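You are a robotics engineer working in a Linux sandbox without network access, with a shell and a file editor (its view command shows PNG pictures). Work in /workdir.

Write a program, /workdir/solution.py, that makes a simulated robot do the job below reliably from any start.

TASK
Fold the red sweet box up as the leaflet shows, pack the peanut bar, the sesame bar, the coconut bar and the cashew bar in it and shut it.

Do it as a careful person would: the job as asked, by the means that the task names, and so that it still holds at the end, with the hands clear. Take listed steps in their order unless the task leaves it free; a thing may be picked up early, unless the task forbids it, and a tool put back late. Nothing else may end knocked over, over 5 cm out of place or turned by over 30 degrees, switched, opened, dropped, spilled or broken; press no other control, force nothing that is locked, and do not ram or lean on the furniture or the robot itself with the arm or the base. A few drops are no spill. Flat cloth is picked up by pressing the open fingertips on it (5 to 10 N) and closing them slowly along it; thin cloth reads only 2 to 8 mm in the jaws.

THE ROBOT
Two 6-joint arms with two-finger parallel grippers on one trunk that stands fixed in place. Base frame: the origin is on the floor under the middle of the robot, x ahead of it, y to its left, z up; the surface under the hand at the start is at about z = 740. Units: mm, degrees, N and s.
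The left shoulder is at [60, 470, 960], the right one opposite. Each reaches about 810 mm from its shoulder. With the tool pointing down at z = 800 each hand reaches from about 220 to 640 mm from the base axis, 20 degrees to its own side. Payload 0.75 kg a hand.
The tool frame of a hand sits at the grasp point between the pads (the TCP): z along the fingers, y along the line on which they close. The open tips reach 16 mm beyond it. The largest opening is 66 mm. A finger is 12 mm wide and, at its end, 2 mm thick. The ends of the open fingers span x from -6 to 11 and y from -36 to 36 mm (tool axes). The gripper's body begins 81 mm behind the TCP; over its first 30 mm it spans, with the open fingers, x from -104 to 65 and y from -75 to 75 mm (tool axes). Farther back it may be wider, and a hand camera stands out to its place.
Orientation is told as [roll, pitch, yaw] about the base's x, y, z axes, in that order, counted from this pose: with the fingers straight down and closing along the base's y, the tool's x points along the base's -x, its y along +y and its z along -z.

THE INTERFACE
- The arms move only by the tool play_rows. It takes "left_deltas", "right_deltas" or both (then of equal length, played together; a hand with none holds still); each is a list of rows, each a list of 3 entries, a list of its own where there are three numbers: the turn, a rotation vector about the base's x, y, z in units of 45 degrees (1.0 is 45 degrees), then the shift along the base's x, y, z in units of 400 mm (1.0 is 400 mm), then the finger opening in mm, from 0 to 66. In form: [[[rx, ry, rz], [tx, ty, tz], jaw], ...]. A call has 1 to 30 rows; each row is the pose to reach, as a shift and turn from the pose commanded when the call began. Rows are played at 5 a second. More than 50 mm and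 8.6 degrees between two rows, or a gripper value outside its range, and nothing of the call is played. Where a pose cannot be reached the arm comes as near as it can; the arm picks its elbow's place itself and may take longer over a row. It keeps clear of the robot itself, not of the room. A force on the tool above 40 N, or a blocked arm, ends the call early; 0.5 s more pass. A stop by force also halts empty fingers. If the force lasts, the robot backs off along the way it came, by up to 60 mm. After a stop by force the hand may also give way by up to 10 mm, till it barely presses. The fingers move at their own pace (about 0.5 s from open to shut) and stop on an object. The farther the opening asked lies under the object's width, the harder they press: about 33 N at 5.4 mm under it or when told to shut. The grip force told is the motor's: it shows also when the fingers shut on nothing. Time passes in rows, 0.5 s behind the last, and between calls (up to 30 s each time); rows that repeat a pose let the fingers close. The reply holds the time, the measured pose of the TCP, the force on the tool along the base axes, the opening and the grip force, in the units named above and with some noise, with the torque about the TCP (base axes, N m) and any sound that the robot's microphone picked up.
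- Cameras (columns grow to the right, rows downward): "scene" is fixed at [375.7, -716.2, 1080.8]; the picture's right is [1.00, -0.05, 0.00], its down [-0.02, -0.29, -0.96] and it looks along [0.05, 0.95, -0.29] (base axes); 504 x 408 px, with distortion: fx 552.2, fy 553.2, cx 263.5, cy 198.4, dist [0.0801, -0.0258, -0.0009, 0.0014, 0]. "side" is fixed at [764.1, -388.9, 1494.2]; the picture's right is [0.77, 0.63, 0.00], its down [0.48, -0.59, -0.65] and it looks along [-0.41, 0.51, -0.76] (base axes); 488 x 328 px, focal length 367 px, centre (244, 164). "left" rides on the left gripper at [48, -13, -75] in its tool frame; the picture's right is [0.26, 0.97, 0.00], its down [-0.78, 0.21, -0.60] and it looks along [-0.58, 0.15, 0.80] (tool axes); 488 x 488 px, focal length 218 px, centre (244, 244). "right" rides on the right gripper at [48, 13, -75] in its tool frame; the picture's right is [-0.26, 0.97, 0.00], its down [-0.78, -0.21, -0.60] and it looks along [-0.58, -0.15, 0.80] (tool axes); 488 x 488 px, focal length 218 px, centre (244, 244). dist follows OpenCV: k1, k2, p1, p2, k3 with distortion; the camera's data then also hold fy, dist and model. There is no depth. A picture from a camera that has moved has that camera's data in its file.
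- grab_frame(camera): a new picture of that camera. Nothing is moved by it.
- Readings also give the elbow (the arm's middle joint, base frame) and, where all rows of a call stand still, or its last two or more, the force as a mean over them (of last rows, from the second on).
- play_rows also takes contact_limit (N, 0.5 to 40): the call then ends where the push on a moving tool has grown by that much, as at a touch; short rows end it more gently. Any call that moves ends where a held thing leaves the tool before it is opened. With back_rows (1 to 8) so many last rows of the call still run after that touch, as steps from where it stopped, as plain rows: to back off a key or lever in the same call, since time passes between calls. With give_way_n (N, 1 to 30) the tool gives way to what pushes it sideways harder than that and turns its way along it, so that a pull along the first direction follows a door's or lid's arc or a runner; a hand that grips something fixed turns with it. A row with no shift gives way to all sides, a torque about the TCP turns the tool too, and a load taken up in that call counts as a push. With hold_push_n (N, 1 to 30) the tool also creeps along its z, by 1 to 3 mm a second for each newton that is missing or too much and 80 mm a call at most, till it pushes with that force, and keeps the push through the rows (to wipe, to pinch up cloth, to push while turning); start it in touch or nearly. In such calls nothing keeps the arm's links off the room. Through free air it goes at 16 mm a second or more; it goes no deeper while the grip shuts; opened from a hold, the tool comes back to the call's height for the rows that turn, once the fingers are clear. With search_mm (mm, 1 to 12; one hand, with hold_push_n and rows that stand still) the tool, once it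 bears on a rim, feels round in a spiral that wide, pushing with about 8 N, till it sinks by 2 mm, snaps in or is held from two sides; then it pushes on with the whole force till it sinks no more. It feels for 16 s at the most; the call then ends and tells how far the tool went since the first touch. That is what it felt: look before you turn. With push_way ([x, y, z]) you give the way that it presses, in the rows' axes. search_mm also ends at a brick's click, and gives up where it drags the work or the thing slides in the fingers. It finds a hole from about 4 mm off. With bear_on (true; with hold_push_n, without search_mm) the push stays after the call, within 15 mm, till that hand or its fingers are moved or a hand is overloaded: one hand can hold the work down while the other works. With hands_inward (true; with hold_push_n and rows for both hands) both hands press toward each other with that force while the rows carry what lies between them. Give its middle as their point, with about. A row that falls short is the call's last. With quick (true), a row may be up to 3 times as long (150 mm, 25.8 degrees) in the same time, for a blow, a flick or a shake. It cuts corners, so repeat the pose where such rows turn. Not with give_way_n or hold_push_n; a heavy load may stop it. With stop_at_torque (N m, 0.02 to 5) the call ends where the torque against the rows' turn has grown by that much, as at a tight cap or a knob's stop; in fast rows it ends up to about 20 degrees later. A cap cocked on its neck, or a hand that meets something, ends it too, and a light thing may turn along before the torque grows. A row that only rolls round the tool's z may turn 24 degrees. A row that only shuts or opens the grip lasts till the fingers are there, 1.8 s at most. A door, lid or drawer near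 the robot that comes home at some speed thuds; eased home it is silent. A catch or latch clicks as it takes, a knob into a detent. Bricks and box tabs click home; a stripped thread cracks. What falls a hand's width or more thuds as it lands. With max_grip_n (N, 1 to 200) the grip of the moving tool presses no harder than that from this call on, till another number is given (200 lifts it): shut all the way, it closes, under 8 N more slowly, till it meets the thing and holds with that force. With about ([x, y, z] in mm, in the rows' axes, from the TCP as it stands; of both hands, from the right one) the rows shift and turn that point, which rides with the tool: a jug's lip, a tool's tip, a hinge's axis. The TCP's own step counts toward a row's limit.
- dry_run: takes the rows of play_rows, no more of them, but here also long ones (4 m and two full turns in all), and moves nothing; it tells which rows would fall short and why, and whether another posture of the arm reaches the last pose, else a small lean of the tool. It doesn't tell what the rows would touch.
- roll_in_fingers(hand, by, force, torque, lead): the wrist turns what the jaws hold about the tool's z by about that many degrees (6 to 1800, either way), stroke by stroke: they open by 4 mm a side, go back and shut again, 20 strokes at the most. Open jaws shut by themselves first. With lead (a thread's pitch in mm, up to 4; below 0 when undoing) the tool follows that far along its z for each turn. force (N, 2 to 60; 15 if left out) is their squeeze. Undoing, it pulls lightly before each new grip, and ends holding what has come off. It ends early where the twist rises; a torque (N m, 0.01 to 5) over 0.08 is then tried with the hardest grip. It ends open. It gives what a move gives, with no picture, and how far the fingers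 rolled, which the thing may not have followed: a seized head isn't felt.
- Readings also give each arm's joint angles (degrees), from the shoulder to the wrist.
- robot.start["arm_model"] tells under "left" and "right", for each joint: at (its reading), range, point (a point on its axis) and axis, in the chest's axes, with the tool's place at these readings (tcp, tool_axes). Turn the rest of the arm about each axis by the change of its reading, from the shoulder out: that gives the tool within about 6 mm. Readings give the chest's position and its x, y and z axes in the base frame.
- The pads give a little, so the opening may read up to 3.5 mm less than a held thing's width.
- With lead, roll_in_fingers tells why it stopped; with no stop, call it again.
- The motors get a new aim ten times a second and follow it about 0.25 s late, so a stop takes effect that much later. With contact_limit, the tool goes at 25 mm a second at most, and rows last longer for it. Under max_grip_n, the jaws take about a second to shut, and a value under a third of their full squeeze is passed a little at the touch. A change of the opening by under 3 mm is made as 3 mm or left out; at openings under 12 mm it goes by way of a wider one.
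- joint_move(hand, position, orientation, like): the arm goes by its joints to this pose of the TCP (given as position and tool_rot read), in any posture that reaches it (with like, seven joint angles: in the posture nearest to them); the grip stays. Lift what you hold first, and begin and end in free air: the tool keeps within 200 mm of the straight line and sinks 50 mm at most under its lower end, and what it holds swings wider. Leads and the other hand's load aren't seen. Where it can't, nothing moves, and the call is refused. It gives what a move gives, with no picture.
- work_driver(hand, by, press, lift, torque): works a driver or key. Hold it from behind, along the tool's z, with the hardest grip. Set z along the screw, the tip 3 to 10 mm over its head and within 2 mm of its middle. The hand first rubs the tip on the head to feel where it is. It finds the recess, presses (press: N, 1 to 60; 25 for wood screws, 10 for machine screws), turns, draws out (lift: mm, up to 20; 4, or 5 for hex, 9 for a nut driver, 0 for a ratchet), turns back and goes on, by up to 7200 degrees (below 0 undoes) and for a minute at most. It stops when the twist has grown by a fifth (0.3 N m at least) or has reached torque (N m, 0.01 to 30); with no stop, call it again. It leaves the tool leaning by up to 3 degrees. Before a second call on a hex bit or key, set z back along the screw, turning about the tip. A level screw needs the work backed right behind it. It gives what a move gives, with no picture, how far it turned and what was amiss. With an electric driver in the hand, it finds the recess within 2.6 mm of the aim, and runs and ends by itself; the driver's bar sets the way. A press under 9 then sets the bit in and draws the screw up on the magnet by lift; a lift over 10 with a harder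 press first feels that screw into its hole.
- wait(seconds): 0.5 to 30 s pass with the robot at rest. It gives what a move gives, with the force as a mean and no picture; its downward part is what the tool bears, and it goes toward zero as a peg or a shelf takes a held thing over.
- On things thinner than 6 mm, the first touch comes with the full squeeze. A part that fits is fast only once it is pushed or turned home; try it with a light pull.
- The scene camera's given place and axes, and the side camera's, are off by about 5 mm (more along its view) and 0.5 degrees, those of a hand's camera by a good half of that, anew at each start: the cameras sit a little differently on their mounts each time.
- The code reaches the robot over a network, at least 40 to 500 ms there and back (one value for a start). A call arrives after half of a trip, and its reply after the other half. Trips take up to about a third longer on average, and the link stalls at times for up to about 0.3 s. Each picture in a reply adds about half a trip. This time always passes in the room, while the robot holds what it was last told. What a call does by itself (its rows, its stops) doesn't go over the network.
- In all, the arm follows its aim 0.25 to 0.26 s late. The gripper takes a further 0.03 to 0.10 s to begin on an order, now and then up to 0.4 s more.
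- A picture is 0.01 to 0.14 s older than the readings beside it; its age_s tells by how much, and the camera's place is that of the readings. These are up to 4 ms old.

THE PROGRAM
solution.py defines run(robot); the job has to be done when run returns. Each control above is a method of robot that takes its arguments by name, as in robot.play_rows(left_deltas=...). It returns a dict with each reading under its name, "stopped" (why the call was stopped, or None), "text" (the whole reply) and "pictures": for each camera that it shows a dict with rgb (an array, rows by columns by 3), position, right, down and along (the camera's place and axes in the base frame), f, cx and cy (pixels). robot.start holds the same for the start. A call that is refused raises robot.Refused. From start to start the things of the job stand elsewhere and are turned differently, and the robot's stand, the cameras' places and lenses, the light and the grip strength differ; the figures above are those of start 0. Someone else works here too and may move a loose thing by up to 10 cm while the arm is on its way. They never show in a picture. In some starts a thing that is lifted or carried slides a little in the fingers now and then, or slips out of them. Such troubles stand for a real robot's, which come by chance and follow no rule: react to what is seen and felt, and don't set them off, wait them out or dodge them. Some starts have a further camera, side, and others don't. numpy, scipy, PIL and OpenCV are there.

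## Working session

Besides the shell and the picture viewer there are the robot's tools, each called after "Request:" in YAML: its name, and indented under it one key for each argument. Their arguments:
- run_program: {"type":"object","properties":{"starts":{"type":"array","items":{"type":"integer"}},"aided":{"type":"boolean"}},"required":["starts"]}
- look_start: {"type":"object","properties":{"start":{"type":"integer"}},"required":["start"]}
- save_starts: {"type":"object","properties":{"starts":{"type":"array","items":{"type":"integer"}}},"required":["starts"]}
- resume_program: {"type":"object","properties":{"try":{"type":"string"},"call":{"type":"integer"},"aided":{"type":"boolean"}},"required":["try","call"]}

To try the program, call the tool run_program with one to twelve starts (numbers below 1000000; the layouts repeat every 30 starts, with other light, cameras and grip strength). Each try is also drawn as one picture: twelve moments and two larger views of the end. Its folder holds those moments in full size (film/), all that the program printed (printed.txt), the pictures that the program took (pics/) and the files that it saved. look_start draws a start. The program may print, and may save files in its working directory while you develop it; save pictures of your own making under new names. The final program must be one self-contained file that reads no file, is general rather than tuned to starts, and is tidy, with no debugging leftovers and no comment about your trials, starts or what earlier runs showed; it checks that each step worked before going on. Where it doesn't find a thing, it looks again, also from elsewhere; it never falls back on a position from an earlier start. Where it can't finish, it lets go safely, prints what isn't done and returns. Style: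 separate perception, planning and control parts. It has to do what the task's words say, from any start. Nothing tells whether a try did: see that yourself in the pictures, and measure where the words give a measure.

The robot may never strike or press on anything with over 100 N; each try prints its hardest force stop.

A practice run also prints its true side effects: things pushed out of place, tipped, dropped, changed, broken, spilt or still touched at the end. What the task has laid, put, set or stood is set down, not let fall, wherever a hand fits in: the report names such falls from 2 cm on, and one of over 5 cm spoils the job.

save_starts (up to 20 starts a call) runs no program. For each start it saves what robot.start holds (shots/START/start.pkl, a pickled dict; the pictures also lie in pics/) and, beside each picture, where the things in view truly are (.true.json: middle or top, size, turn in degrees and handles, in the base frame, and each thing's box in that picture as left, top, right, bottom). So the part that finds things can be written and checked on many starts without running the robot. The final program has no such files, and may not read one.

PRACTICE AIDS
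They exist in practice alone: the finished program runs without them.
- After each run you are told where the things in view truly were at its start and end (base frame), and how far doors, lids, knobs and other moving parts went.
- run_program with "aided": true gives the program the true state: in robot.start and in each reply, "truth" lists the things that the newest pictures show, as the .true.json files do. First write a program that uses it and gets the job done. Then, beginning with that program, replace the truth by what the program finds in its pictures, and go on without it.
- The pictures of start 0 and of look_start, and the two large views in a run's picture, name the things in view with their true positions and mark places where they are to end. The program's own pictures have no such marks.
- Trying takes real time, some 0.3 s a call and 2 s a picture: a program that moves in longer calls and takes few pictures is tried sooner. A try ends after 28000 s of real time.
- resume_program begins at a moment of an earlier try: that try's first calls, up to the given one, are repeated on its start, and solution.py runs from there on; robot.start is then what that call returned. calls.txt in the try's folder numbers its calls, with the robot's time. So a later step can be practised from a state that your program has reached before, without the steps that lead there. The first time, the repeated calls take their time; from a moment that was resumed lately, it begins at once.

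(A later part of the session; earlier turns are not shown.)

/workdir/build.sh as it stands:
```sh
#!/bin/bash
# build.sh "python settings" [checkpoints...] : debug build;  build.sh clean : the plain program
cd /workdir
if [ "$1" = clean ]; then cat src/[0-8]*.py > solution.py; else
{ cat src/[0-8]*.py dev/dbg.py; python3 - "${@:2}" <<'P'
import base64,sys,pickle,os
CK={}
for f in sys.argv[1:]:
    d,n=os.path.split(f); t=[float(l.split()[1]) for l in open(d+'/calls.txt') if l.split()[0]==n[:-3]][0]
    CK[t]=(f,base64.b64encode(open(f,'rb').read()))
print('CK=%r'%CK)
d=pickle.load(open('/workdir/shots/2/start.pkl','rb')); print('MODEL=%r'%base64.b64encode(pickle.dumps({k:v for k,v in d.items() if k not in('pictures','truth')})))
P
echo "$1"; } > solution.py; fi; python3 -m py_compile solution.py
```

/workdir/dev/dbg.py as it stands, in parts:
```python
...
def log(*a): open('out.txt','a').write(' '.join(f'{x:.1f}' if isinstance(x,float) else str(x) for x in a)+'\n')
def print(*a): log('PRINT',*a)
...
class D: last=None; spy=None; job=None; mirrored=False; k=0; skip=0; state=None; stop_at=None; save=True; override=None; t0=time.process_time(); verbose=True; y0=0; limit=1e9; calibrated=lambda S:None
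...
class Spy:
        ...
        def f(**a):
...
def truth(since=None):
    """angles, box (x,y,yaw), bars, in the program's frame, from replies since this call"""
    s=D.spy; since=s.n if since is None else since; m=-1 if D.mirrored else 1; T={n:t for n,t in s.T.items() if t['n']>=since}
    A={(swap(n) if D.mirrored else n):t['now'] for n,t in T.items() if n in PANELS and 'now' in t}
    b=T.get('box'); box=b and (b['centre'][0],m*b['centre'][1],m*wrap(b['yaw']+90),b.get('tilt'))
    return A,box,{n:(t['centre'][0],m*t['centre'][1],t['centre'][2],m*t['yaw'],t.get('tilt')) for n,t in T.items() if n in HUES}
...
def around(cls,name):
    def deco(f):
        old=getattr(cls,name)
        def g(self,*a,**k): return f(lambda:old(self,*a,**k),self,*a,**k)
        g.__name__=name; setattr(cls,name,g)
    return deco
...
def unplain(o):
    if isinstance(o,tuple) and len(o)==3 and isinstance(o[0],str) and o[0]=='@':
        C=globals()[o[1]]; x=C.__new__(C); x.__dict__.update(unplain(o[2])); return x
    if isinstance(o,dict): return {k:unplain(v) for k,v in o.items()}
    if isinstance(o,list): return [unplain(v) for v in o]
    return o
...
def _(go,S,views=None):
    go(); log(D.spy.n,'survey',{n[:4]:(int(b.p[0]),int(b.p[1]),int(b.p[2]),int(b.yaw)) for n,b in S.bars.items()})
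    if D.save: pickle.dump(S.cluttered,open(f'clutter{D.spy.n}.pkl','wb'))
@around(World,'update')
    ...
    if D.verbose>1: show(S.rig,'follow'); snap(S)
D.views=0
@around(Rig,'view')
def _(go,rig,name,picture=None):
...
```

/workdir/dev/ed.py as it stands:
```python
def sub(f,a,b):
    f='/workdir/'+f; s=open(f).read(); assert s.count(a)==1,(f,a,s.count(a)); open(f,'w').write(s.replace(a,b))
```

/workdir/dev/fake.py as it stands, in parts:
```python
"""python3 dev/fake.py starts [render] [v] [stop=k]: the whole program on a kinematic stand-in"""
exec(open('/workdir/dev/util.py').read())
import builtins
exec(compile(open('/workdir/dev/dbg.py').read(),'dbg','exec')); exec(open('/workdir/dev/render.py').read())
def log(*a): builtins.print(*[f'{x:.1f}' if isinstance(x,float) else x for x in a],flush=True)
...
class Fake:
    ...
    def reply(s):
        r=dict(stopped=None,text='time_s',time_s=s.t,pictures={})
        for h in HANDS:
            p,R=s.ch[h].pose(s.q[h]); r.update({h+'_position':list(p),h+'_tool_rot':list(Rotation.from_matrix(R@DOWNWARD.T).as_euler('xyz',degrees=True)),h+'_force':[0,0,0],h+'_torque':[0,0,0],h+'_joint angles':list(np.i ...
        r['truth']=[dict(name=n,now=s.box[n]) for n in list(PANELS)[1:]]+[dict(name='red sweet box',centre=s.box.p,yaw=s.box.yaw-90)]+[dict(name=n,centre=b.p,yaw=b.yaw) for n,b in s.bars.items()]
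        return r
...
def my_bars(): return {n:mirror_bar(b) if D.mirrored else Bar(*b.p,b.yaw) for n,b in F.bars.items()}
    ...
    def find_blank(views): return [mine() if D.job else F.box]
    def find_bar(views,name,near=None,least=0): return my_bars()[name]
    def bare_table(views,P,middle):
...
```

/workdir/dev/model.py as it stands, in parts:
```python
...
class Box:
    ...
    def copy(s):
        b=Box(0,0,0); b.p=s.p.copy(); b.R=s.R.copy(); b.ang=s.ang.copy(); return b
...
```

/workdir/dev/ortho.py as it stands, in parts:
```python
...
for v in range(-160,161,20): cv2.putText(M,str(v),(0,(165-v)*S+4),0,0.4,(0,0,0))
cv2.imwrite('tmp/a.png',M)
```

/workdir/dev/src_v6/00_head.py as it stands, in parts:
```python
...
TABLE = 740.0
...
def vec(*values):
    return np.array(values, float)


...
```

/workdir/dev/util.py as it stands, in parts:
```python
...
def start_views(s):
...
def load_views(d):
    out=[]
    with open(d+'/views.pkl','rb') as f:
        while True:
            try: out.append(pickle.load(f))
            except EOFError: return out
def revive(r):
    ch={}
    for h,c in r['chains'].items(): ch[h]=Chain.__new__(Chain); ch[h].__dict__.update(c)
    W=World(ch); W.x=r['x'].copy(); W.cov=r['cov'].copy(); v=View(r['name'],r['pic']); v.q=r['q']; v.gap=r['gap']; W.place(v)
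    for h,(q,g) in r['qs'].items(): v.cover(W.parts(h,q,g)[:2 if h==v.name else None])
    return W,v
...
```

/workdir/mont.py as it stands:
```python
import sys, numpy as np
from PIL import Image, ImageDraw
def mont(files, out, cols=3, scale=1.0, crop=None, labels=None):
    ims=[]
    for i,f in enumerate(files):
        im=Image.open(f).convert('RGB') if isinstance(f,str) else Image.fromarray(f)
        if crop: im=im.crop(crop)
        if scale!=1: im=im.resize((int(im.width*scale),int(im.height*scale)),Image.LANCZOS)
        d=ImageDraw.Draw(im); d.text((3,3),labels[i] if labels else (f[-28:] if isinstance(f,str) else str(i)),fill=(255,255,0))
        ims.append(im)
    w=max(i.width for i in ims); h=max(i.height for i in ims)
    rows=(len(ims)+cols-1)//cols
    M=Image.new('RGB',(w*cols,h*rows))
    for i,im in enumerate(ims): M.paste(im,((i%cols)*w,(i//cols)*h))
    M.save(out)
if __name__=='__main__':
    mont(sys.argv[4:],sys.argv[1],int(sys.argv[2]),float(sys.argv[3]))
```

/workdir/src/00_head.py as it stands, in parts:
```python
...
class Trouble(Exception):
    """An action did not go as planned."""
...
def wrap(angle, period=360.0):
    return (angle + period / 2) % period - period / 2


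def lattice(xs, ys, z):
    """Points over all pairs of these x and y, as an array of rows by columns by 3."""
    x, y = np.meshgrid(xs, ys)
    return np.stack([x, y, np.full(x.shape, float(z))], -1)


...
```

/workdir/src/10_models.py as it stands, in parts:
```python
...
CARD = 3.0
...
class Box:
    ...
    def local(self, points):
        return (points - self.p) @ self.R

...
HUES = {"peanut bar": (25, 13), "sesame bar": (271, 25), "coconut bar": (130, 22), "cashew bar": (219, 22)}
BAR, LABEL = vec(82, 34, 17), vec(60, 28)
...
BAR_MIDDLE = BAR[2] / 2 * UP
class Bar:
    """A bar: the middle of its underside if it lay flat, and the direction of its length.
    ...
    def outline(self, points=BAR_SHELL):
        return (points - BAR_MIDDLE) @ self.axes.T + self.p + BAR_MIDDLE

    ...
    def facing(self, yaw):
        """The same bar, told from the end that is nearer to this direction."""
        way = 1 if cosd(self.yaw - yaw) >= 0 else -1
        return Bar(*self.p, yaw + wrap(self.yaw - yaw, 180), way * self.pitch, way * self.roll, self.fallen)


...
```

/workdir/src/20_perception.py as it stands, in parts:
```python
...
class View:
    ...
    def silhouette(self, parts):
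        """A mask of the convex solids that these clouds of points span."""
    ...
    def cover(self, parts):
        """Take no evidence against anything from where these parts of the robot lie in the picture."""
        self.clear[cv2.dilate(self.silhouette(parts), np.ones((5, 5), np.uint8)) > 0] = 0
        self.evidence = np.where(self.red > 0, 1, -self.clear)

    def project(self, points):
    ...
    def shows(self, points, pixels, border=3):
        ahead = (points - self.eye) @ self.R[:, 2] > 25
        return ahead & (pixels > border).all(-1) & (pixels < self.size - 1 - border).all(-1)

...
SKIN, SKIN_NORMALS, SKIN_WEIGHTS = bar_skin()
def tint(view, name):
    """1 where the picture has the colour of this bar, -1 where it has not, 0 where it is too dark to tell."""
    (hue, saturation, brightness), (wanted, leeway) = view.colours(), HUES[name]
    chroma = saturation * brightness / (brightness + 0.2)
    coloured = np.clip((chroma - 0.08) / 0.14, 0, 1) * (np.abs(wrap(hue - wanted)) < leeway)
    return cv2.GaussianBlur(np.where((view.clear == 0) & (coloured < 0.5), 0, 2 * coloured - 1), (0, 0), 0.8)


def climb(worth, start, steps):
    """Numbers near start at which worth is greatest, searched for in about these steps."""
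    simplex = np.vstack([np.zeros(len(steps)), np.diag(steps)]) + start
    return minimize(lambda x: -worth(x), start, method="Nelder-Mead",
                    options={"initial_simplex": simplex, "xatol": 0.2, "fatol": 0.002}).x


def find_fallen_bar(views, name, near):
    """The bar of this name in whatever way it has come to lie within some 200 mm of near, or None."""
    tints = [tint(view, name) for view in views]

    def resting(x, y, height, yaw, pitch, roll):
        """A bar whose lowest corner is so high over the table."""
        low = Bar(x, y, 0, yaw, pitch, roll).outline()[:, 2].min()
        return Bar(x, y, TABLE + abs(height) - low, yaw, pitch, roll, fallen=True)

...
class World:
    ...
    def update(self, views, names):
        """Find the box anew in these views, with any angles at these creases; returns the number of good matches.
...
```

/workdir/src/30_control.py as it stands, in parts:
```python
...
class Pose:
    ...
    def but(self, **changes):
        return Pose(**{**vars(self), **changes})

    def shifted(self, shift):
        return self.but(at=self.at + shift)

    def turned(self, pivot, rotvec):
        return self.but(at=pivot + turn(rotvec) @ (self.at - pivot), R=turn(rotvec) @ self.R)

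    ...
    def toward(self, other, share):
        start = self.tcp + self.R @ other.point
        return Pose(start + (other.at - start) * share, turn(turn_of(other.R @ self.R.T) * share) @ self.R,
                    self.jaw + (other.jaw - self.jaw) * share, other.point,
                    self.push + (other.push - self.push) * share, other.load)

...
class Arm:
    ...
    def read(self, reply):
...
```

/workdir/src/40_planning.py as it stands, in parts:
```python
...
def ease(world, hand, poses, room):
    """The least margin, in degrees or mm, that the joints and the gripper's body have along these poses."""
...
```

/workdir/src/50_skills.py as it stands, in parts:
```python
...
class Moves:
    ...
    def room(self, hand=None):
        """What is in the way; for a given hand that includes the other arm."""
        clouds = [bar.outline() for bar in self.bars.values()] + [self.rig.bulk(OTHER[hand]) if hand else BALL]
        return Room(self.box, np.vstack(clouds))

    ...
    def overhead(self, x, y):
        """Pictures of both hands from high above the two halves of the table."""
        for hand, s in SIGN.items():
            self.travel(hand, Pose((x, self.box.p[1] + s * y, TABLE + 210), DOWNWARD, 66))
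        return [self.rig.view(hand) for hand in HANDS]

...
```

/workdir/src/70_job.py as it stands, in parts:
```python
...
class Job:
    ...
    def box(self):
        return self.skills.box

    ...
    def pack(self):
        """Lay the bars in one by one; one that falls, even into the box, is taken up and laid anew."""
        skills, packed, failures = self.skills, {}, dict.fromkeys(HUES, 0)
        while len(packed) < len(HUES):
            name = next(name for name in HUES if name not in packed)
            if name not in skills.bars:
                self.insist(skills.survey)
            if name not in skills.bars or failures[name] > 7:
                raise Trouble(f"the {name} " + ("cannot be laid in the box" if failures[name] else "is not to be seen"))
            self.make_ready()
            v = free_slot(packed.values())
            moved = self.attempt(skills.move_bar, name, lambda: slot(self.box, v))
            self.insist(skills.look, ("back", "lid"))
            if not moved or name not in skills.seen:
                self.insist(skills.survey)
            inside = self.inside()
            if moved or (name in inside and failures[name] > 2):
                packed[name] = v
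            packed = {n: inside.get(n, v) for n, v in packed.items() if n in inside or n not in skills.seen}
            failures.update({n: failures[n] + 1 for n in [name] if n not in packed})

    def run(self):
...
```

```bash
cd /workdir && python3 - <<'E'
import sys; sys.path.insert(0,'dev')
from ed import sub
sub('src/70_job.py','''        skills, packed, failures = self.skills, {}, dict.fromkeys(HUES, 0)
''','''        skills, packed, tries = self.skills, {}, dict.fromkeys(HUES, 0)
''')
sub('src/70_job.py','''            if name not in skills.bars or failures[name] > 7:
                raise Trouble(f"the {name} " + ("cannot be laid in the box" if failures[name] else "is not to be seen"))
''','''            tries[name] += 1
            if name not in skills.bars or tries[name] > 8:
                raise Trouble(f"the {name} " + ("cannot be packed" if name in skills.bars else "is not to be seen"))
''')
sub('src/70_job.py','''(name in inside and failures[name] > 2)''','''(name in inside and tries[name] > 3)''')
sub('src/70_job.py','''            failures.update({n: failures[n] + 1 for n in [name] if n not in packed})
''','')
sub('dev/dbg.py','''D.views=0
''','''D.drops=[]
@around(Rig,'_play')
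def _(go,rig,rows,free,options):
    h=next(iter(rows)); w=rows[h]; st=[f.name for f in traceback.extract_stack()]
    if D.drops and free and w[-1].load is not None and 'bring' in st and 'lay_down' not in st and len(w)>2:
        d=D.drops.pop(0)
        if d:
            share,spin,shift=d; k=max(1,int(share*len(w))); p=w[k-1]; p2=p.turned(p.at,vec(*spin)).shifted(vec(*shift))
            while np.abs(spin).max()>3 and ease(rig.world,h,[p2],D.job.skills.room())<3: spin=.7*vec(*spin); p2=p.turned(p.at,spin).shifted(vec(*shift))
            w[k:]=[p.toward(p2,x) for x in np.linspace(0,1,8)]+[p2.but(jaw=46)]*4+[p2.but(jaw=0)]*4
            log('  DROP at',p2.at,'box',rig.world.box.local(p2.at),spin); go(); rig.reply['stopped']='left the tool'; return False
    return go()
def bar_report(S,tag,bars):
    T=truth(0)[2]
    log('  ',tag,*[f"{n[:4]} {np.int32(b.p+BAR_MIDDLE)} y{b.yaw:.0f} p{b.pitch:.0f} r{b.roll:.0f} / {np.int32(T[n][:3])} y{T[n][3]:.0f} t{T[n][4]}" for n,b in bars.items() if n in T])
@around(Skills,'hover')
def _(go,S,name,goal):
    g,b=go()
    if b.fallen: bar_report(S,f'{D.spy.n} hover {g.hand} open {g.opening}',{name:b})
    return g,b
D.views=0
''')
sub('dev/dbg.py','''    if D.save: pickle.dump(S.cluttered''','''    if any(b.fallen for b in S.bars.values()):
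        bar_report(S,'fallen',{n:b for n,b in S.bars.items() if b.fallen})
        if D.drops: S.overhead(330,120)
    if D.save: pickle.dump(S.cluttered''')
sub('dev/dbg.py','''        C=globals()[o[1]]; x=C.__new__(C); x.__dict__.update(unplain(o[2])); return x''','''        C=globals()[o[1]]; x=Bar(0,0,0,o[2]['yaw']) if C is Bar else C.__new__(C); x.__dict__.update(unplain(o[2])); return x''')
sub('dev/dbg.py','''    go(); log(D.spy.n,'survey\'''','''    go(); log(D.spy.n,'survey\'''')
sub('dev/fake.py',"def find_bar(views,name,near=None,least=0): return my_bars()[name]","def find_bar(views,name,near=None,least=0): b=my_bars()[name]; return b.facing((near or b).yaw)")
E
./fk.sh 5,2,11 17,22,8 2>&1 | tail -30 | cut -c1-200
```

```text
5 p 3 drags 1 carry 2 ['END n=622 t=1339 cpu=21'] [] 
2 p 2 drags 1 carry 2 ['END n=605 t=1313 cpu=19'] [] 
11 p 2 drags 1 carry 2 ['END n=605 t=1312 cpu=20'] [] 
17 p 3 drags 1 carry 2 ['END n=622 t=1336 cpu=21'] [] 
22 p 3 drags 1 carry 2 ['END n=622 t=1335 cpu=22'] [] 
8 p 2 drags 2 carry 2 ['END n=623 t=1346 cpu=19'] [] 
('lock_front', 'approach', 'left', 'hand') 6 starts; worst [(-2, '11'), (-2, '17'), (-2, '2')]
('lock_front', 'leave', 'left', 'hand') 6 starts; worst [(-13, '11'), (-13, '17'), (-13, '2')]
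('move_bar', 'lay_down', 'left', 'bar') 3 starts; worst [(-4, '5'), (-4, '8'), (-3, '11')]
('move_bar', 'lay_down', 'right', 'bar') 3 starts; worst [(-4, '17'), (-4, '2'), (-4, '22')]
('move_bar', 'move_bar', 'left', 'bar') 6 starts; worst [(-4, '11'), (-4, '17'), (-4, '2')]
('move_bar', 'move_bar', 'right', 'bar') 6 starts; worst [(-4, '11'), (-4, '17'), (-4, '2')]
('move_bar', 'move_bar', 'right', 'stand') 1 starts; worst [(-1, '11')]
('move_bar', 'travel', 'right', 'stand') 1 starts; worst [(-1, '11')]
('park', 'move_bar', 'left', 'bar') 6 starts; worst [(-4, '11'), (-4, '17'), (-4, '2')]
('park', 'move_bar', 'right', 'bar') 4 starts; worst [(-4, '17'), (-4, '2'), (-4, '22')]
```

```bash
cd /workdir && cat > dev/t9.py <<'E'
exec(open('/workdir/dev/util.py').read())
for s in (0,3,5,8):
    d,ch,vs,T=start_views(s); vs=[v for v in vs if v.name!='side']
    for n in HUES:
        if n not in T: continue
        t=time.time(); c=T[n]['centre']; b=find_bar(vs,n,Bar(c[0]+60,c[1]-50,TABLE,T[n]['yaw'],fallen=True))
        print(s,n,b and (b.p+BAR_MIDDLE-c,round(b.yaw-T[n]['yaw']),round(b.pitch),round(b.roll)),round(time.time()-t,1))
E
OMP_NUM_THREADS=1 python3 dev/t9.py
```

```text
0 peanut bar (array([-9.63, -8.76,  4.25]), 3, 2, -8) 0.6
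0 sesame bar (array([-16.63, -11.  ,   3.91]), -1, -4, -2) 0.9
0 coconut bar (array([  8.97, -13.69,   8.49]), 2, 0, -349) 0.8
0 cashew bar (array([-10.87, -28.91,  21.79]), 3, -4, 2) 0.7
3 peanut bar (array([ 4.19, 11.38,  4.54]), -6, -3, -7) 1.3
3 sesame bar (array([7.38, 4.19, 5.97]), -4, -3, -7) 0.7
3 coconut bar (array([1.6 , 0.43, 4.57]), 0, 0, 4) 1.0
3 cashew bar (array([ 1.18, -3.81,  7.99]), -2, 2, 2) 1.1
5 peanut bar (array([-9.69, 12.15, 11.38]), -49, -14, -5) 0.6
5 sesame bar None 0.9
5 coconut bar None 0.8
5 cashew bar (array([-22.68,   3.46,   4.98]), -2, -6, -2) 1.0
8 peanut bar (array([-11.95, -34.51,  18.55]), 13, -13, -83) 0.7
8 sesame bar (array([ -5.94, -10.82,   7.59]), -1, 8, -4) 0.8
8 coconut bar None 0.7
8 cashew bar (array([  1.27, -23.22,  11.24]), -44, -15, 1) 0.6
```

```bash
cd /workdir && ./build.sh "D.override=0; D.verbose=2; D.limit=3600; D.drops=[(.3,(35,10,0),(0,0,0)),(1,(0,0,0),(0,0,5)),(1,(0,0,0),(35,0,10)),None,(.55,(0,30,0),(0,0,0)),(1,(20,20,20),(0,0,15)),None,(.6,(0,40,0),(0,0,0)),(1,(0,0,25),(15,0,10)),None,(1,(0,0,0),(8,0,0)),None]" runs/058_start35/535.ck && echo ok
```

```text
ok
```

Request:
resume_program:
  try: "058_start35"
  call: 535
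  aided: true

```text
start 35: the program ran to its end; ended at 1926 s after 438 calls; force stops 0; side effects: bar coconut was dropped, not set down; peanut bar was let fall 4 cm into its place; coconut bar was let fall 5 cm into its place; picture: runs/059_start35/film.png
truly, at the start (base frame, mm): red sweet box middle [342.0, 26.0, 741.0], turned -118.0 degrees; peanut bar middle [287.0, 240.0, 748.0], turned -145.0 degrees; red sweet box inside top [343.0, 25.0, 743.0], turned -118.0 degrees; sesame bar middle [533.0, 224.0, 748.0], turned 130.0 degrees; coconut bar middle [378.0, -285.0, 748.0], turned -30.0 degrees; cashew bar middle [479.0, -199.0, 748.0], turned -173.0 degrees; red sweet box right back ear middle [356.0, -121.0, 741.0], turned to 0.0 degrees (shut 90.0, open 0.0); red sweet box right side middle [284.0, -82.0, 741.0], turned to 0.0 degrees (shut 90.0, open 0.0); red sweet box right lid wing middle [433.0, -151.0, 741.0], turned to 0.0 degrees (shut 90.0, open 0.0); red sweet box back wall middle [415.0, -14.0, 741.0], turned to -0.0 degrees (shut 90.0, open 0.0); red sweet box right front ear middle [209.0, -41.0, 741.0], turned to -0.0 degrees (shut 90.0, open 0.0); red sweet box lid middle [484.0, -51.0, 741.0], turned to -0.0 degrees (shut 90.0, open 0.0); red sweet box left front ear middle [325.0, 174.0, 741.0], turned to -0.0 degrees (shut 90.0, open 0.0); red sweet box front wall middle [269.0, 66.0, 741.0], turned to -0.0 degrees (shut 90.0, open 0.0); red sweet box left side middle [400.0, 133.0, 741.0], turned to 0.0 degrees (shut 90.0, open 0.0); red sweet box wall top middle [248.0, 77.0, 741.0], turned to -0.0 degrees (shut 90.0, open 0.0)
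truly, at the end (base frame, mm): red sweet box middle [337.0, 5.0, 741.0], turned -8.0 degrees; peanut bar middle [398.0, -2.0, 751.0], turned 83.0 degrees; red sweet box inside top [338.0, 7.0, 743.0], turned -8.0 degrees; sesame bar middle [277.0, 16.0, 751.0], turned 82.0 degrees; coconut bar middle [258.0, -101.0, 748.0], turned -80.0 degrees; cashew bar middle [477.0, -225.0, 748.0], turned -150.0 degrees; red sweet box lid flap middle [359.0, 169.0, 868.0], turned to 60.9 degrees (shut 90.0, open 0.0); red sweet box lid middle [355.0, 137.0, 810.0], turned to 12.3 degrees (shut 90.0, open 0.0); red sweet box left lid wing middle [259.0, 140.0, 821.0], turned to 96.7 degrees (shut 90.0, open 0.0); red sweet box right lid wing middle [448.0, 115.0, 821.0], turned to 97.3 degrees (shut 90.0, open 0.0); red sweet box wall top middle [330.0, -54.0, 783.0], turned to 88.9 degrees (shut 90.0, open 0.0); red sweet box front wall middle [329.0, -57.0, 762.0], turned to 89.3 degrees (shut 90.0, open 0.0); red sweet box inner wall middle [330.0, -50.0, 763.0], turned to 90.1 degrees (shut 90.0, open 0.0); red sweet box back wall middle [348.0, 83.0, 754.0], turned to 36.8 degrees (shut 90.0, open 0.0); red sweet box left back ear middle [268.0, 75.0, 762.0], turned to 85.9 degrees (shut 90.0, open 0.0); red sweet box right front ear middle [405.0, -64.0, 762.0], turned to 89.5 degrees (shut 90.0, open 0.0)
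truly, parts that move: red sweet box right back ear turns from 90 (shut) to 0 (open) degrees: 0 at the start, -31.8 to 135.7 on the way, 84 at the end; red sweet box right side turns from 90 (shut) to 0 (open) degrees: 0 at the start, 0 to 147.4 on the way, 89.2 at the end; red sweet box right lid wing turns from 90 (shut) to 0 (open) degrees: 0 at the start, -0.4 to 163 on the way, 97.3 at the end; red sweet box back wall turns from 90 (shut) to 0 (open) degrees: -0 at the start, -0.1 to 84.6 on the way, 36.8 at the end; red sweet box right front ear turns from 90 (shut) to 0 (open) degrees: -0 at the start, -31.8 to 136.3 on the way, 89.5 at the end; red sweet box lid turns from 90 (shut) to 0 (open) degrees: -0 at the start, -0 to 19.5 on the way, 12.3 at the end; red sweet box left front ear turns from 90 (shut) to 0 (open) degrees: -0 at the start, -44 to 135.5 on the way, 89.5 at the end; red sweet box front wall turns from 90 (shut) to 0 (open) degrees: -0 at the start, -0.1 to 90.7 on the way, 89.3 at the end
```

```bash
cd /workdir; ls runs/059_start35 | grep -v ck; grep -v "^[0-9]* look\|follow\|survey {" runs/059_start35/out.txt | sed -E 's/\[ +/[/g; s/  +/ /g' | cut -c1-175 | head -90
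```

```text
calls.pkl
calls.txt
clutter568.pkl
clutter591.pkl
clutter620.pkl
clutter649.pkl
clutter677.pkl
clutter711.pkl
clutter764.pkl
clutter793.pkl
clutter822.pkl
clutter851.pkl
clutter880.pkl
clutter909.pkl
clutter944.pkl
clutter973.pkl
film
film.png
out.txt
pics
printed.txt
solution.py
updates.pkl
views.pkl
resumed at 1090.7 with runs/058_start35/535.ck 1090.7
mirrored True
=== 17 pack n=535 t=1091 cpu=1
535 >> move_bar peanut bar
 DROP at [332. -238.6 913.7] box [231.4 -36.4 173.7] (35, 10, 0)
 !slip 544
PRINT Trouble in move_bar: the peanut bar slipped from the fingers
 fallen pean [300 -280 750] y108 p-0 r-4 / [301 -281 748] y108 t0
568 >> move_bar peanut bar
PRINT Trouble in move_bar: the peanut bar is not where it was
 fallen pean [299 -279 753] y109 p-7 r-2 / [301 -281 748] y108 t0
591 >> move_bar peanut bar
PRINT Trouble in move_bar: the peanut bar is not where it was
 fallen pean [299 -279 753] y109 p-7 r-2 / [301 -281 748] y108 t0
620 >> move_bar peanut bar
PRINT Trouble in move_bar: the peanut bar is not where it was
 fallen pean [299 -279 753] y109 p-7 r-2 / [301 -281 748] y108 t0
649 >> move_bar peanut bar
 652 hover right open 52 pean [299 -279 749] y109 p-1 r2 / [301 -281 748] y108 t0
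 DROP at [400.3 1.1 802. ] box [1.6 62. 62. ] (0, 0, 0)
PRINT Trouble in move_bar: the peanut bar slipped from the fingers
 fallen pean [400 1 753] y96 p2 r-5 / [398 2 751] y-83 t0
677 >> move_bar sesame bar
 DROP at [312. -14.6 807. ] box [6.1 -27.3 67. ] (0, 0, 0)
PRINT Trouble in move_bar: the sesame bar slipped from the fingers
 fallen pean [400 1 752] y99 p-2 r-2 / [398 2 751] y-83 t0 sesa [313 -16 751] y96 p1 r-3 / [313 -18 751] y-83 t0
711 >> move_bar sesame bar
 715 hover right open 52 sesa [313 -16 751] y96 p0 r1 / [313 -18 751] y-83 t0
732 >> move_bar coconut bar
 DROP at [269.9 102.8 815.8] box [-115.5 -54.7 75.8] (0, 30, 0)
PRINT Trouble in move_bar: the coconut bar slipped from the fingers
 fallen pean [399 2 754] y97 p-1 r-3 / [398 2 751] y-83 t0 sesa [277 -14 751] y-83 p-3 r-1 / [277 -16 751] y-82 t0 coco [259 101 750] y81 p2 r0 / [258 101 748] y80 t0
764 >> move_bar coconut bar
PRINT Trouble in move_bar: the coconut bar is not where it was
 fallen pean [399 2 754] y98 p-1 r-3 / [398 2 751] y-83 t0 sesa [277 -14 751] y-83 p-3 r358 / [277 -16 751] y-82 t0 coco [259 101 750] y81 p3 r-0 / [258 101 748] y80 t0
793 >> move_bar coconut bar
PRINT Trouble in move_bar: the coconut bar is not where it was
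 fallen pean [399 3 754] y98 p-1 r-3 / [398 2 751] y-83 t0 sesa [277 -14 750] y-83 p-3 r358 / [277 -16 751] y-82 t0 coco [259 101 750] y81 p2 r0 / [258 101 748] y80 t0
822 >> move_bar coconut bar
PRINT Trouble in move_bar: the coconut bar is not where it was
 fallen pean [399 2 753] y97 p-0 r358 / [398 2 751] y-83 t0 sesa [277 -14 751] y-83 p-3 r-2 / [277 -16 751] y-82 t0 coco [258 101 749] y81 p1 r360 / [258 101 748] y80 t0
851 >> move_bar coconut bar
PRINT Trouble in move_bar: the coconut bar is not where it was
 fallen pean [399 2 754] y98 p-1 r-3 / [398 2 751] y-83 t0 sesa [277 -14 750] y-83 p-2 r-2 / [277 -16 751] y-82 t0 coco [259 101 751] y81 p3 r0 / [258 101 748] y80 t0
880 >> move_bar coconut bar
PRINT Trouble in move_bar: the coconut bar is not where it was
 fallen pean [399 2 753] y98 p-2 r357 / [398 2 751] y-83 t0 sesa [277 -14 751] y-83 p-3 r358 / [277 -16 751] y-82 t0 coco [259 101 750] y81 p2 r-2 / [258 101 748] y80 t0
909 >> move_bar coconut bar
PRINT Trouble in move_bar: the coconut bar is not where it was
 fallen pean [399 2 754] y98 p-1 r-3 / [398 2 751] y-83 t0 sesa [277 -14 751] y-83 p-3 r358 / [277 -16 751] y-82 t0 coco [258 101 753] y81 p7 r0 / [258 101 748] y80 t0
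944 >> move_bar coconut bar
PRINT Trouble in move_bar: the coconut bar is not where it was
 fallen pean [399 2 754] y98 p-1 r-3 / [398 2 751] y-83 t0 sesa [277 -14 750] y-83 p-3 r358 / [277 -16 751] y-82 t0 coco [259 101 750] y81 p2 r-2 / [258 101 748] y80 t0
TROUBLE the coconut bar cannot be packed
END n=973 t=1917 cpu=255
```

```bash
cd /workdir && cat > dev/t9.py <<'E'
exec(open('/workdir/dev/util.py').read())
V=load_views('runs/059_start35'); ims=[]
for n0,name in ((568,'peanut bar'),(649,'peanut bar'),(711,'sesame bar'),(764,'coconut bar')):
    rs=[r for r in V if r['n']>n0][:2]; vs=[revive(r)[1] for r in rs]; t=rs[0]['T'][2].get(name) or rs[1]['T'][2].get(name)
    print(n0,[(r['n'],r['name']) for r in rs],t)
    v=vs[0]; ti=tint(v,name); ims+= [v.rgb.copy(), np.repeat(np.uint8((ti+1)*127)[...,None],3,2)]
cv2.imwrite('tmp/a.png',cv2.resize(np.vstack([np.hstack(ims[0::2]),np.hstack(ims[1::2])]),None,fx=.7,fy=.7)[...,::-1])
E
OMP_NUM_THREADS=1 python3 dev/t9.py
```

```text
568 [(570, 'right'), (571, 'scene')] (301.0, -281.0, 748.0, 108.0, 0)
649 [(651, 'right'), (652, 'scene')] (301.0, -281.0, 748.0, 108.0, 0)
711 [(714, 'right'), (715, 'scene')] (313.0, -18.0, 751.0, -83.0, 0)
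764 [(766, 'left'), (767, 'scene')] (258.0, 101.0, 748.0, 80.0, 0)
```

View /workdir/tmp/a.png

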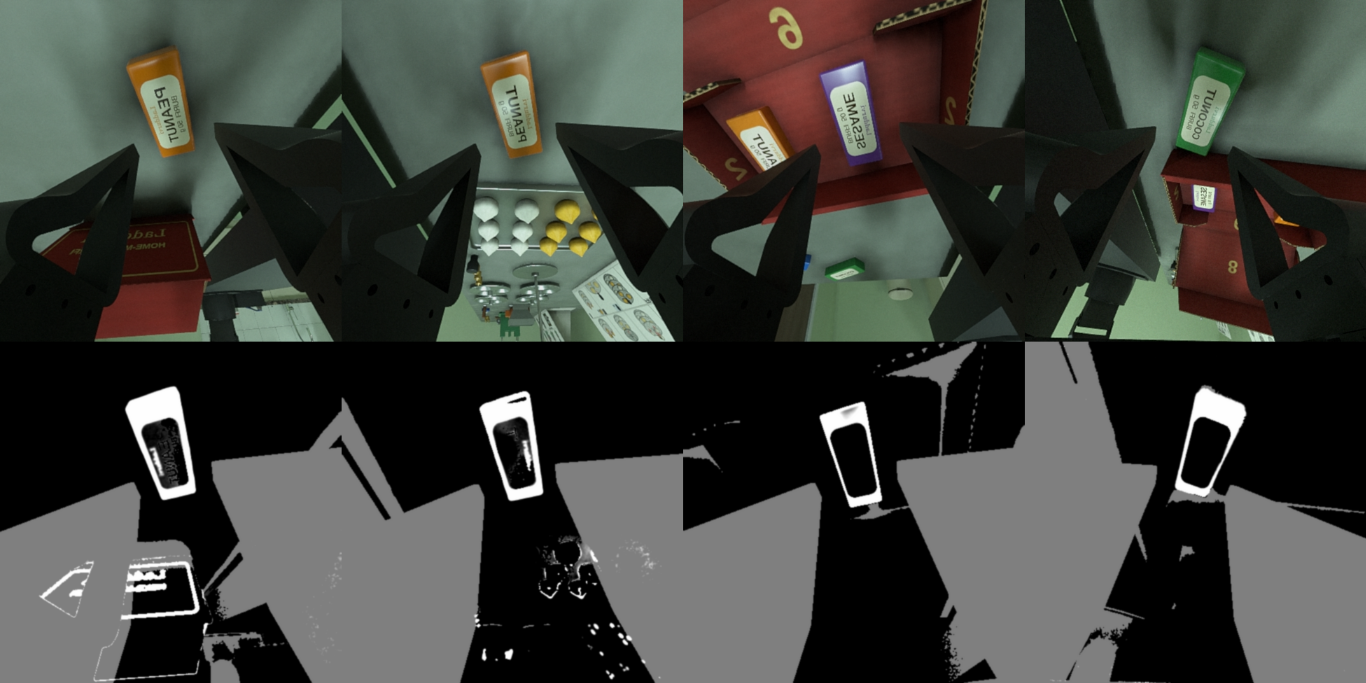

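```bash
cd /workdir && python3 - <<'E'
s=open('src/20_perception.py').read()
a=s.index('def find_fallen_bar('); b=s.index('def find_bar(')
s=s[:a]+'''def resting_bar(x, y, height, yaw, pitch, roll):
    """A fallen bar whose lowest corner is so high over the table."""
    low = Bar(x, y, 0, yaw, pitch, roll).outline()[:, 2].min()
    return Bar(x, y, TABLE + abs(height) - low, yaw, pitch, wrap(roll), fallen=True)


def skin_matches(bar, views, tints):
    """For each view: how well the faces of this bar agree with it (up to 1), and about how many pixels they cover."""
    points, normals, rows = bar.outline(SKIN), SKIN_NORMALS @ bar.axes.T, []
    for view, image in zip(views, tints):
        sight = view.eye - points
        area = np.maximum(0, (sight * normals).sum(1)) / np.linalg.norm(sight, axis=1) ** 3 * view.focal[0] ** 2
        covered = area @ np.abs(SKIN_WEIGHTS) + 1e-9
        rows.append((view.read(image, points) * area @ SKIN_WEIGHTS / covered, covered))
    return np.transpose(rows)


def find_fallen_bar(views, name, near):
    """The bar of this name in whatever way it has come to lie within some 200 mm of near, or None."""
    tints = [tint(view, name) for view in views]
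    table = lattice(*(middle + np.arange(-200, 201, 4) for middle in near.p[:2]), TABLE + BAR[2])
    colour = [cv2.GaussianBlur(np.maximum(view.read(image, table), 0), (0, 0), 6) for view, image in zip(views, tints)]
    votes = sum(share * np.clip((view.eye - table)[..., 2] / np.linalg.norm(view.eye - table, axis=2), 0, 1) ** 2
                for view, share in zip(views, colour))

    def fit(cell, starts):
        """The best fit from these (height, yaw, pitch, roll), by the views that show the bar's colour at this cell."""
        weights = vec(*[(share[cell] > 0.04) * min(1, 1.5 * np.linalg.norm(view.eye - table[cell]) / view.focal[0]) ** 2
                        for view, share in zip(views, colour)])

        def worth(numbers):
            return skin_matches(resting_bar(*numbers), views, tints).prod(0) @ weights - 0.3 * abs(numbers[2])

        fits = [climb(worth, max(([*table[cell][:2], *start] for start in group), key=worth), (8, 8, 6, 10, 15, 15))
                for group in starts]
        bar = resting_bar(*climb(worth, max(fits, key=worth), (4, 4, 4, 5, 8, 8)))
        return skin_matches(bar, views, tints)[0].max(), bar

    found = [fit((50, 50), [[(near.outline()[:, 2].min() - TABLE, near.yaw, near.pitch, near.roll)]])]
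    while len(found) < 4 and max(match for match, _ in found) < 0.75:
        cell = np.unravel_index(votes.argmax(), votes.shape)
        votes[np.linalg.norm(table - table[cell], axis=2) < 70] = 0
        found.append(fit(cell, [[(0, yaw, 0, roll) for yaw in range(0, 180, 15)] for roll in (0, 90, 180, 270)]))
    match, bar = max(found, key=lambda pair: pair[0])
    return bar.facing(near.yaw) if match > 0.5 else None


'''+s[b:]
open('src/20_perception.py','w').write(s)
E
cat > dev/t9.py <<'E'
"""python3 dev/t9.py run : the finder of fallen bars on stored surveys and hovers"""
exec(open('/workdir/dev/util.py').read())
import re
np.set_printoptions(precision=0)
d=glob.glob(f'/workdir/runs/{sys.argv[1]}*')[0]; V=load_views(d); L=open(d+'/out.txt').read().split('\n'); rng=np.random.default_rng(0); done=set()
def show(tag,rs,name,near):
    vs=[revive(r)[1] for r in rs]; T={}
    for r in rs: T.update(r['T'][2])
    if name not in T: return
    t=T[name]; key=(tag[0],name,round(t[0]/5),round(t[1]/5),t[4])
    if key in done: return
    done.add(key); t0=time.time(); b=find_bar(vs,name,near(t))
    m=b and skin_matches(b,vs,[tint(v,name) for v in vs])[0]
    print(tag,name[:4],f't{t[4]} z{t[2]-740:.0f}',b and (b.p+BAR_MIDDLE-t[:3],round(wrap(b.yaw-t[3],180)),f'p{b.pitch:.0f} r{b.roll:.0f}',np.int32(m*100)),f'{time.time()-t0:.1f}s')
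for l in L:
    if m:=re.match(r'(\d+) survey',l):
        n=int(m[1]); rs=[r for r in V if r['n']<=n]; k=max(i for i,r in enumerate(rs) if r['name']=='scene'); rs=rs[k-4:]
        for name in HUES: show(f'survey {n}',rs,name,lambda t:Bar(*t[:2]+rng.normal(size=2)*40,TABLE,t[3]+40,fallen=True))
    if m:=re.match(r'(\d+) >> move_bar (.*)',l):
        rs=[r for r in V if r['n']>int(m[1])][:2]; name=m[2]; b=rs[0]['bars'].get(name)
        if b: o=Bar(0,0,0,0); o.__dict__.update(b[2]); o=Bar(*o.p,o.yaw,o.pitch,o.roll,True); show(f'hover {m[1]}',rs,name,lambda t:o)
E
OMP_NUM_THREADS=1 python3 dev/t9.py 059 | sed -E 's/array|np.float64//g; s/  +/ /g; s/, dtype=int32//; s/\.,/,/g'
```

```text
survey 566 pean t0 z8 (([-1, 1, 2.]), 0, 'p-0 r-3', ([ 0, 83, 0, 22, -62, 0, 0, 0, 85])) 1.2s
survey 566 sesa t0 z8 (([-0, -1, 3.]), -1, 'p-2 r4', ([ 0, 62, 0, 74, 54, 0, 74, 0, 61])) 8.4s
survey 566 coco t0 z8 (([2, 1, 2.]), 0, 'p1 r2', ([78, 0, 88, 0, 75, 52, 0, 72, 0])) 1.0s
survey 566 cash t0 z8 (([2, 1, 2.]), 0, 'p-1 r-2', ([78, 0, 89, 0, 83, 92, 0, 73, 0])) 4.3s
survey 673 pean t0 z11 None 4.1s
survey 709 sesa t0 z11 (([1, 1, 1.]), -1, 'p-1 r6', ([ 27, 36, 0, 0, -42, 0, 0, 72, 76])) 3.1s
survey 762 sesa t0 z11 (([0, 2, 0.]), -1, 'p-3 r-2', ([ 8, 37, 0, 0, -21, 0, 0, 68, 78])) 6.0s
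survey 762 coco t0 z8 (([1, 0, 2.]), 1, 'p-1 r1', ([17, 0, 0, 0, 70, 0, 0, 83, 0])) 5.8s
```

```bash
cd /workdir && sed -i "s/name=m\[2\]; b=rs\[0\]\['bars'\].get(name)/name=m[2]; b=[r for r in V if r['n']<=int(m[1])][-1:]; b=b and b[0]['bars'].get(name)/" dev/t9.py && cat > dev/t10.py <<'E'
exec(open('/workdir/dev/util.py').read())
V=load_views('runs/059_start35'); ims=[]; name='peanut bar'
rs=[r for r in V if r['n']<=673]; k=max(i for i,r in enumerate(rs) if r['name']=='scene'); rs=rs[k-4:]
vs=[revive(r)[1] for r in rs]; b=Bar(400,1,743,97); ti=[tint(v,name) for v in vs]; print(skin_matches(b,vs,ti))
for v,t in zip(vs,ti):
    c=np.int32(v.project(b.p+BAR_MIDDLE)); 
    if not v.shows(b.p,c): continue
    crop=lambda im:cv2.resize(cv2.getRectSubPix(np.ascontiguousarray(im),(90,90),(float(c[0]),float(c[1]))),(270,270),interpolation=cv2.INTER_NEAREST)
    ims.append(np.vstack([crop(v.rgb),crop(np.repeat(np.uint8((t+1)*127)[...,None],3,2))]))
cv2.imwrite('tmp/a.png',np.hstack(ims)[...,::-1])
E
OMP_NUM_THREADS=1 python3 dev/t10.py
```

```text
[[ 0.46  0.43  0.38  0.42 -0.29]
 [58.53 59.44 59.83 58.99 41.6 ]]
```

View /workdir/tmp/a.png

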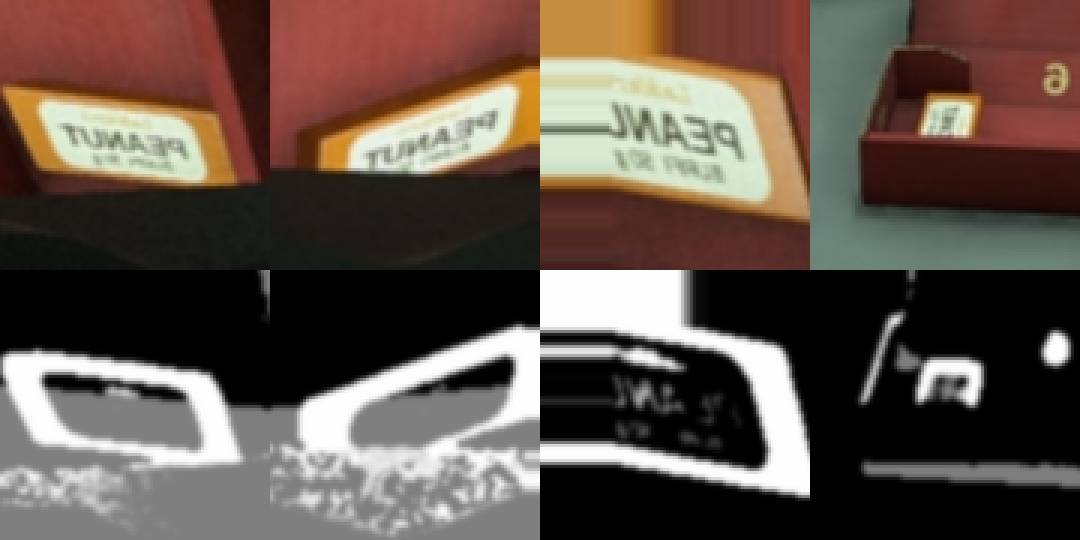

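```bash
cd /workdir && python3 - <<'E'
import sys; sys.path.insert(0,'dev')
from ed import sub
sub('src/20_perception.py','''    return cv2.GaussianBlur(np.where((view.clear == 0) & (coloured < 0.5), 0, 2 * coloured - 1), (0, 0), 0.8)''',
'''    doubtful = (view.clear == 0) & ((coloured < 0.5) | (saturation < 0.55))
    return cv2.GaussianBlur(np.where(doubtful, 0, 2 * coloured - 1), (0, 0), 0.8)''')
sub('src/20_perception.py','''        return skin_matches(bar, views, tints)[0].max(), bar
''','''        return np.linalg.norm(np.sort(np.r_[0, 0, skin_matches(bar, views, tints)[0]])[-3:]), bar
''')
sub('src/20_perception.py','''max(match for match, _ in found) < 0.75:
        cell''','''max(match for match, _ in found) < 0.85:
        cell''')
sub('src/20_perception.py','''    return bar.facing(near.yaw) if match > 0.5 else None''','''    global LAST; LAST = [round(m, 2) for m, _ in found]
    return bar.facing(near.yaw) if match > 0.55 else None''')
E
sed -i "s/f'{time.time()-t0:.1f}s')/LAST,f'{time.time()-t0:.1f}s')/" dev/t9.py
cat > dev/t10.py <<'E'
exec(open('/workdir/dev/util.py').read())
V=load_views('runs/059_start35'); _t=tint
for n in (566,762):
  rs=[r for r in V if r['n']<=n]; k=max(i for i,r in enumerate(rs) if r['name']=='scene'); rs=rs[k-4:]; vs=[revive(r)[1] for r in rs]; T={}
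  for r in rs: T.update(r['T'][2])
  for name in HUES:
    hide=Bar(*T[name][:2],T[name][2]-8.5,T[name][3]); out=[]
    def tint(v,name):
        t=_t(v,name); t[cv2.dilate(v.silhouette([hide.outline()]),np.ones((13,13),np.uint8))>0]=-1; return t
    for xy in ((330,-300),(330,0),(450,250)):
        b=find_fallen_bar(vs,name,Bar(*xy,TABLE,0,fallen=True)); out.append((float(max(LAST)),b and np.int32(b.p).tolist()))
    print(n,name,out)
E
(OMP_NUM_THREADS=1 python3 dev/t10.py > tmp/o2.txt &  OMP_NUM_THREADS=1 python3 dev/t9.py 059 | sed -E 's/array|np.float64//g; s/  +/ /g; s/, dtype=int32//; s/\.,/,/g'; wait); cat tmp/o2.txt
```

```text
survey 566 pean t0 z8 (([-1, 1, 2.]), 0, 'p-0 r-3', ([ 0, 83, 0, 22, -62, 0, 0, 0, 85])) [(1.21)] 1.3s
survey 566 sesa t0 z8 (([-0, -1, 3.]), -1, 'p-2 r4', ([ 0, 62, 0, 73, 39, 0, 71, 0, 61])) [(1.2)] 1.4s
survey 566 coco t0 z8 (([2, 1, 2.]), 0, 'p1 r2', ([78, 0, 88, 0, 71, 52, 0, 65, 0])) [(1.38)] 1.2s
survey 566 cash t0 z8 (([2, 1, 2.]), 0, 'p-1 r-2', ([78, 0, 89, 0, 81, 92, 0, 71, 0])) [(0.17), (1.52)] 3.9s
hover 568 pean t0 z8 (([-1, 2, 5.]), -1, 'p6 r0', ([ 83, -55])) [(0.83), (0.18), (0.04), (0.38)] 2.0s
survey 673 pean t0 z11 None [(0.28), (0.39), (0.25), (0.21)] 4.8s
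hover 677 sesa t0 z8 (([-0, -0, 4.]), -1, 'p5 r-0', ([94, 15])) [(0.96)] 0.3s
survey 709 sesa t0 z11 (([1, 1, 1.]), -1, 'p-1 r6', ([ 27, 36, 0, 0, -42, 0, 0, 72, 76])) [(0.0), (1.11)] 3.1s
hover 711 sesa t0 z11 (([0, 1, 0.]), -1, 'p0 r1', ([ 95, -44])) [(0.95)] 0.2s
hover 732 coco t0 z8 (([2, 0, 3.]), 1, 'p-4 r-2', ([94, 63])) [(1.14)] 0.2s
survey 762 sesa t0 z11 (([0, 2, 0.]), -1, 'p-3 r-2', ([ 8, 37, 0, 0, -21, 0, 0, 68, 78])) [(0.0), (1.11)] 6.2s
survey 762 coco t0 z8 (([1, 0, 2.]), 1, 'p-1 r1', ([17, 0, 0, 0, 69, 0, 0, 83, 0])) [(0.0), (1.1)] 6.0s
hover 764 coco t0 z8 (([ 1, -0, 3.]), 0, 'p-3 r0', ([95, 55])) [(1.11)] 0.2s
566 peanut bar [(0.25, None), (0.2, None), (0.69, [507, 398, 768])]
566 sesame bar [(0.0, None), (0.0, None), (0.0, None)]
566 coconut bar [(0.0, None), (0.0, None), (0.0, None)]
566 cashew bar [(0.0, None), (0.0, None), (0.0, None)]
762 peanut bar [(0.2, None), (0.13, None), (0.57, [507, 397, 768])]
762 sesame bar [(0.0, None), (0.0, None), (0.0, None)]
762 coconut bar [(0.0, None), (0.0, None), (0.0, None)]
762 cashew bar [(0.0, None), (0.0, None), (0.0, None)]
```

```bash
cd /workdir && python3 - <<'E'
import sys; sys.path.insert(0,'dev')
from ed import sub
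sub('src/20_perception.py','''within some 200 mm of near, or None."""
    tints = [tint(view, name) for view in views]
''','''within some 200 mm of near, or None.

    The red of the box says little against it, as the box may hide a part of it.
    """
    tints = [np.maximum(tint(view, name), 0.85 * view.red - 1) for view in views]
''')
E
sed -i 's/skin_matches(b,vs,\[tint(v,name) for v in vs\])/skin_matches(b,vs,[np.maximum(tint(v,name),.85*v.red-1) for v in vs])/' dev/t9.py
(OMP_NUM_THREADS=1 python3 dev/t10.py > tmp/o2.txt &  OMP_NUM_THREADS=1 python3 dev/t9.py 059 | sed -E 's/array|np.float64//g; s/  +/ /g; s/, dtype=int32//; s/\.,/,/g'; wait); grep pean tmp/o2.txt
```

```text
survey 566 pean t0 z8 (([-1, 1, 2.]), 0, 'p-0 r-3', ([ 0, 83, 0, 22, -9, 0, 0, 0, 85])) [(1.21)] 1.1s
survey 566 sesa t0 z8 (([-0, -1, 3.]), -1, 'p-2 r4', ([ 0, 62, 0, 73, 39, 0, 71, 0, 61])) [(1.2)] 1.3s
survey 566 coco t0 z8 (([2, 1, 2.]), 0, 'p1 r2', ([78, 0, 88, 0, 71, 52, 0, 65, 0])) [(1.38)] 1.1s
survey 566 cash t0 z8 (([2, 1, 2.]), 0, 'p-1 r-2', ([78, 0, 89, 0, 81, 92, 0, 71, 0])) [(0.17), (1.52)] 3.7s
hover 568 pean t0 z8 (([-1, 2, 5.]), -1, 'p6 r0', ([83, -8])) [(0.83), (0.18), (0.04), (0.28)] 1.8s
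survey 673 pean t0 z11 (([2, 1, 2.]), -1, 'p-1 r2', ([47, 42, 41, 51, 10])) [(0.34), (0.82), (0.22), (0.23)] 3.4s
hover 677 sesa t0 z8 (([-0, -0, 4.]), -1, 'p5 r-0', ([94, 15])) [(0.96)] 0.3s
survey 709 sesa t0 z11 (([1, 0, 0.]), -1, 'p-0 r2', ([37, 39, 0, 0, 0, 0, 0, 77, 76])) [(1.16)] 1.2s
hover 711 sesa t0 z11 (([0, 1, 1.]), -1, 'p2 r-1', ([94, -2])) [(0.94)] 0.2s
hover 732 coco t0 z8 (([2, 0, 3.]), 1, 'p-4 r-2', ([94, 63])) [(1.14)] 0.2s
survey 762 sesa t0 z11 (([0, 1, 1.]), -1, 'p-1 r-3', ([29, 41, 0, 0, 7, 0, 0, 75, 80])) [(0.0), (1.17)] 5.6s
survey 762 coco t0 z8 (([1, 0, 2.]), 1, 'p-1 r1', ([17, 0, 0, 0, 69, 0, 0, 83, 0])) [(0.0), (1.1)] 5.8s
hover 764 coco t0 z8 (([ 1, -0, 3.]), 0, 'p-3 r-0', ([95, 55])) [(1.11)] 0.3s
566 peanut bar [(0.27, None), (0.26, None), (0.69, [507, 398, 768])]
762 peanut bar [(0.24, None), (0.24, None), (0.57, [507, 397, 768])]
```

```bash
cd /workdir && python3 - <<'E'
import sys; sys.path.insert(0,'dev')
from ed import sub
sub('src/20_perception.py','''        bar = resting_bar(*climb(worth, max(fits, key=worth), (4, 4, 4, 5, 8, 8)))
''','''        x, y, height, yaw, pitch, roll = climb(worth, max(fits, key=worth), (4, 4, 4, 5, 8, 8))
        if max(abs(height), abs(pitch), 0.7 * abs(wrap(roll, 90))) < 8:
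            height, pitch, roll = CARD / 2, 0, roll - wrap(roll, 90)
        bar = resting_bar(x, y, height, yaw, pitch, roll)
''')
sub('src/20_perception.py','< 0.85:\n        cell','< 0.8:\n        cell')
sub('src/20_perception.py','''    global LAST; LAST = [round(m, 2) for m, _ in found]
''','')
sub('dev/dbg.py','''p2=p.turned(p.at,vec(*spin)).shifted(vec(*shift))
            while''','''spin=p.R@vec(*spin); p2=p.turned(p.at,vec(*spin)).shifted(vec(*shift))
            if ease(rig.world,h,[p2],D.job.skills.room())<3: spin=-spin; p2=p.turned(p.at,vec(*spin)).shifted(vec(*shift))
            while''')
sub('dev/dbg.py','spin=.7*vec','spin=.85*vec')
sub('dev/dbg.py','''        if D.drops: S.overhead(330,120)
''','')
sub('dev/dbg.py','''        bar_report(S,'fallen',{n:b for n,b in S.bars.items() if b.fallen})''','''        bar_report(S,'fallen',{n:b for n,b in S.bars.items() if b.fallen and n==D.name})''')
sub('dev/dbg.py','''    g,b=go()
''','''    D.name=name; g,b=go()
''')
E
sed -i 's/,LAST,/,/' dev/t9.py
./build.sh "D.override=0; D.verbose=2; D.limit=3600; D.drops=[(.3,(70,0,0),(0,0,0)),(1,(0,0,0),(35,0,10)),None,(.55,(45,20,0),(0,0,0)),(1,(0,20,25),(0,0,15)),None,(.5,(75,0,0),(30,0,0)),(1,(0,0,25),(15,0,10)),None,(1,(0,0,0),(8,0,0)),None]" runs/058_start35/535.ck
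```

```text
(no output)
```

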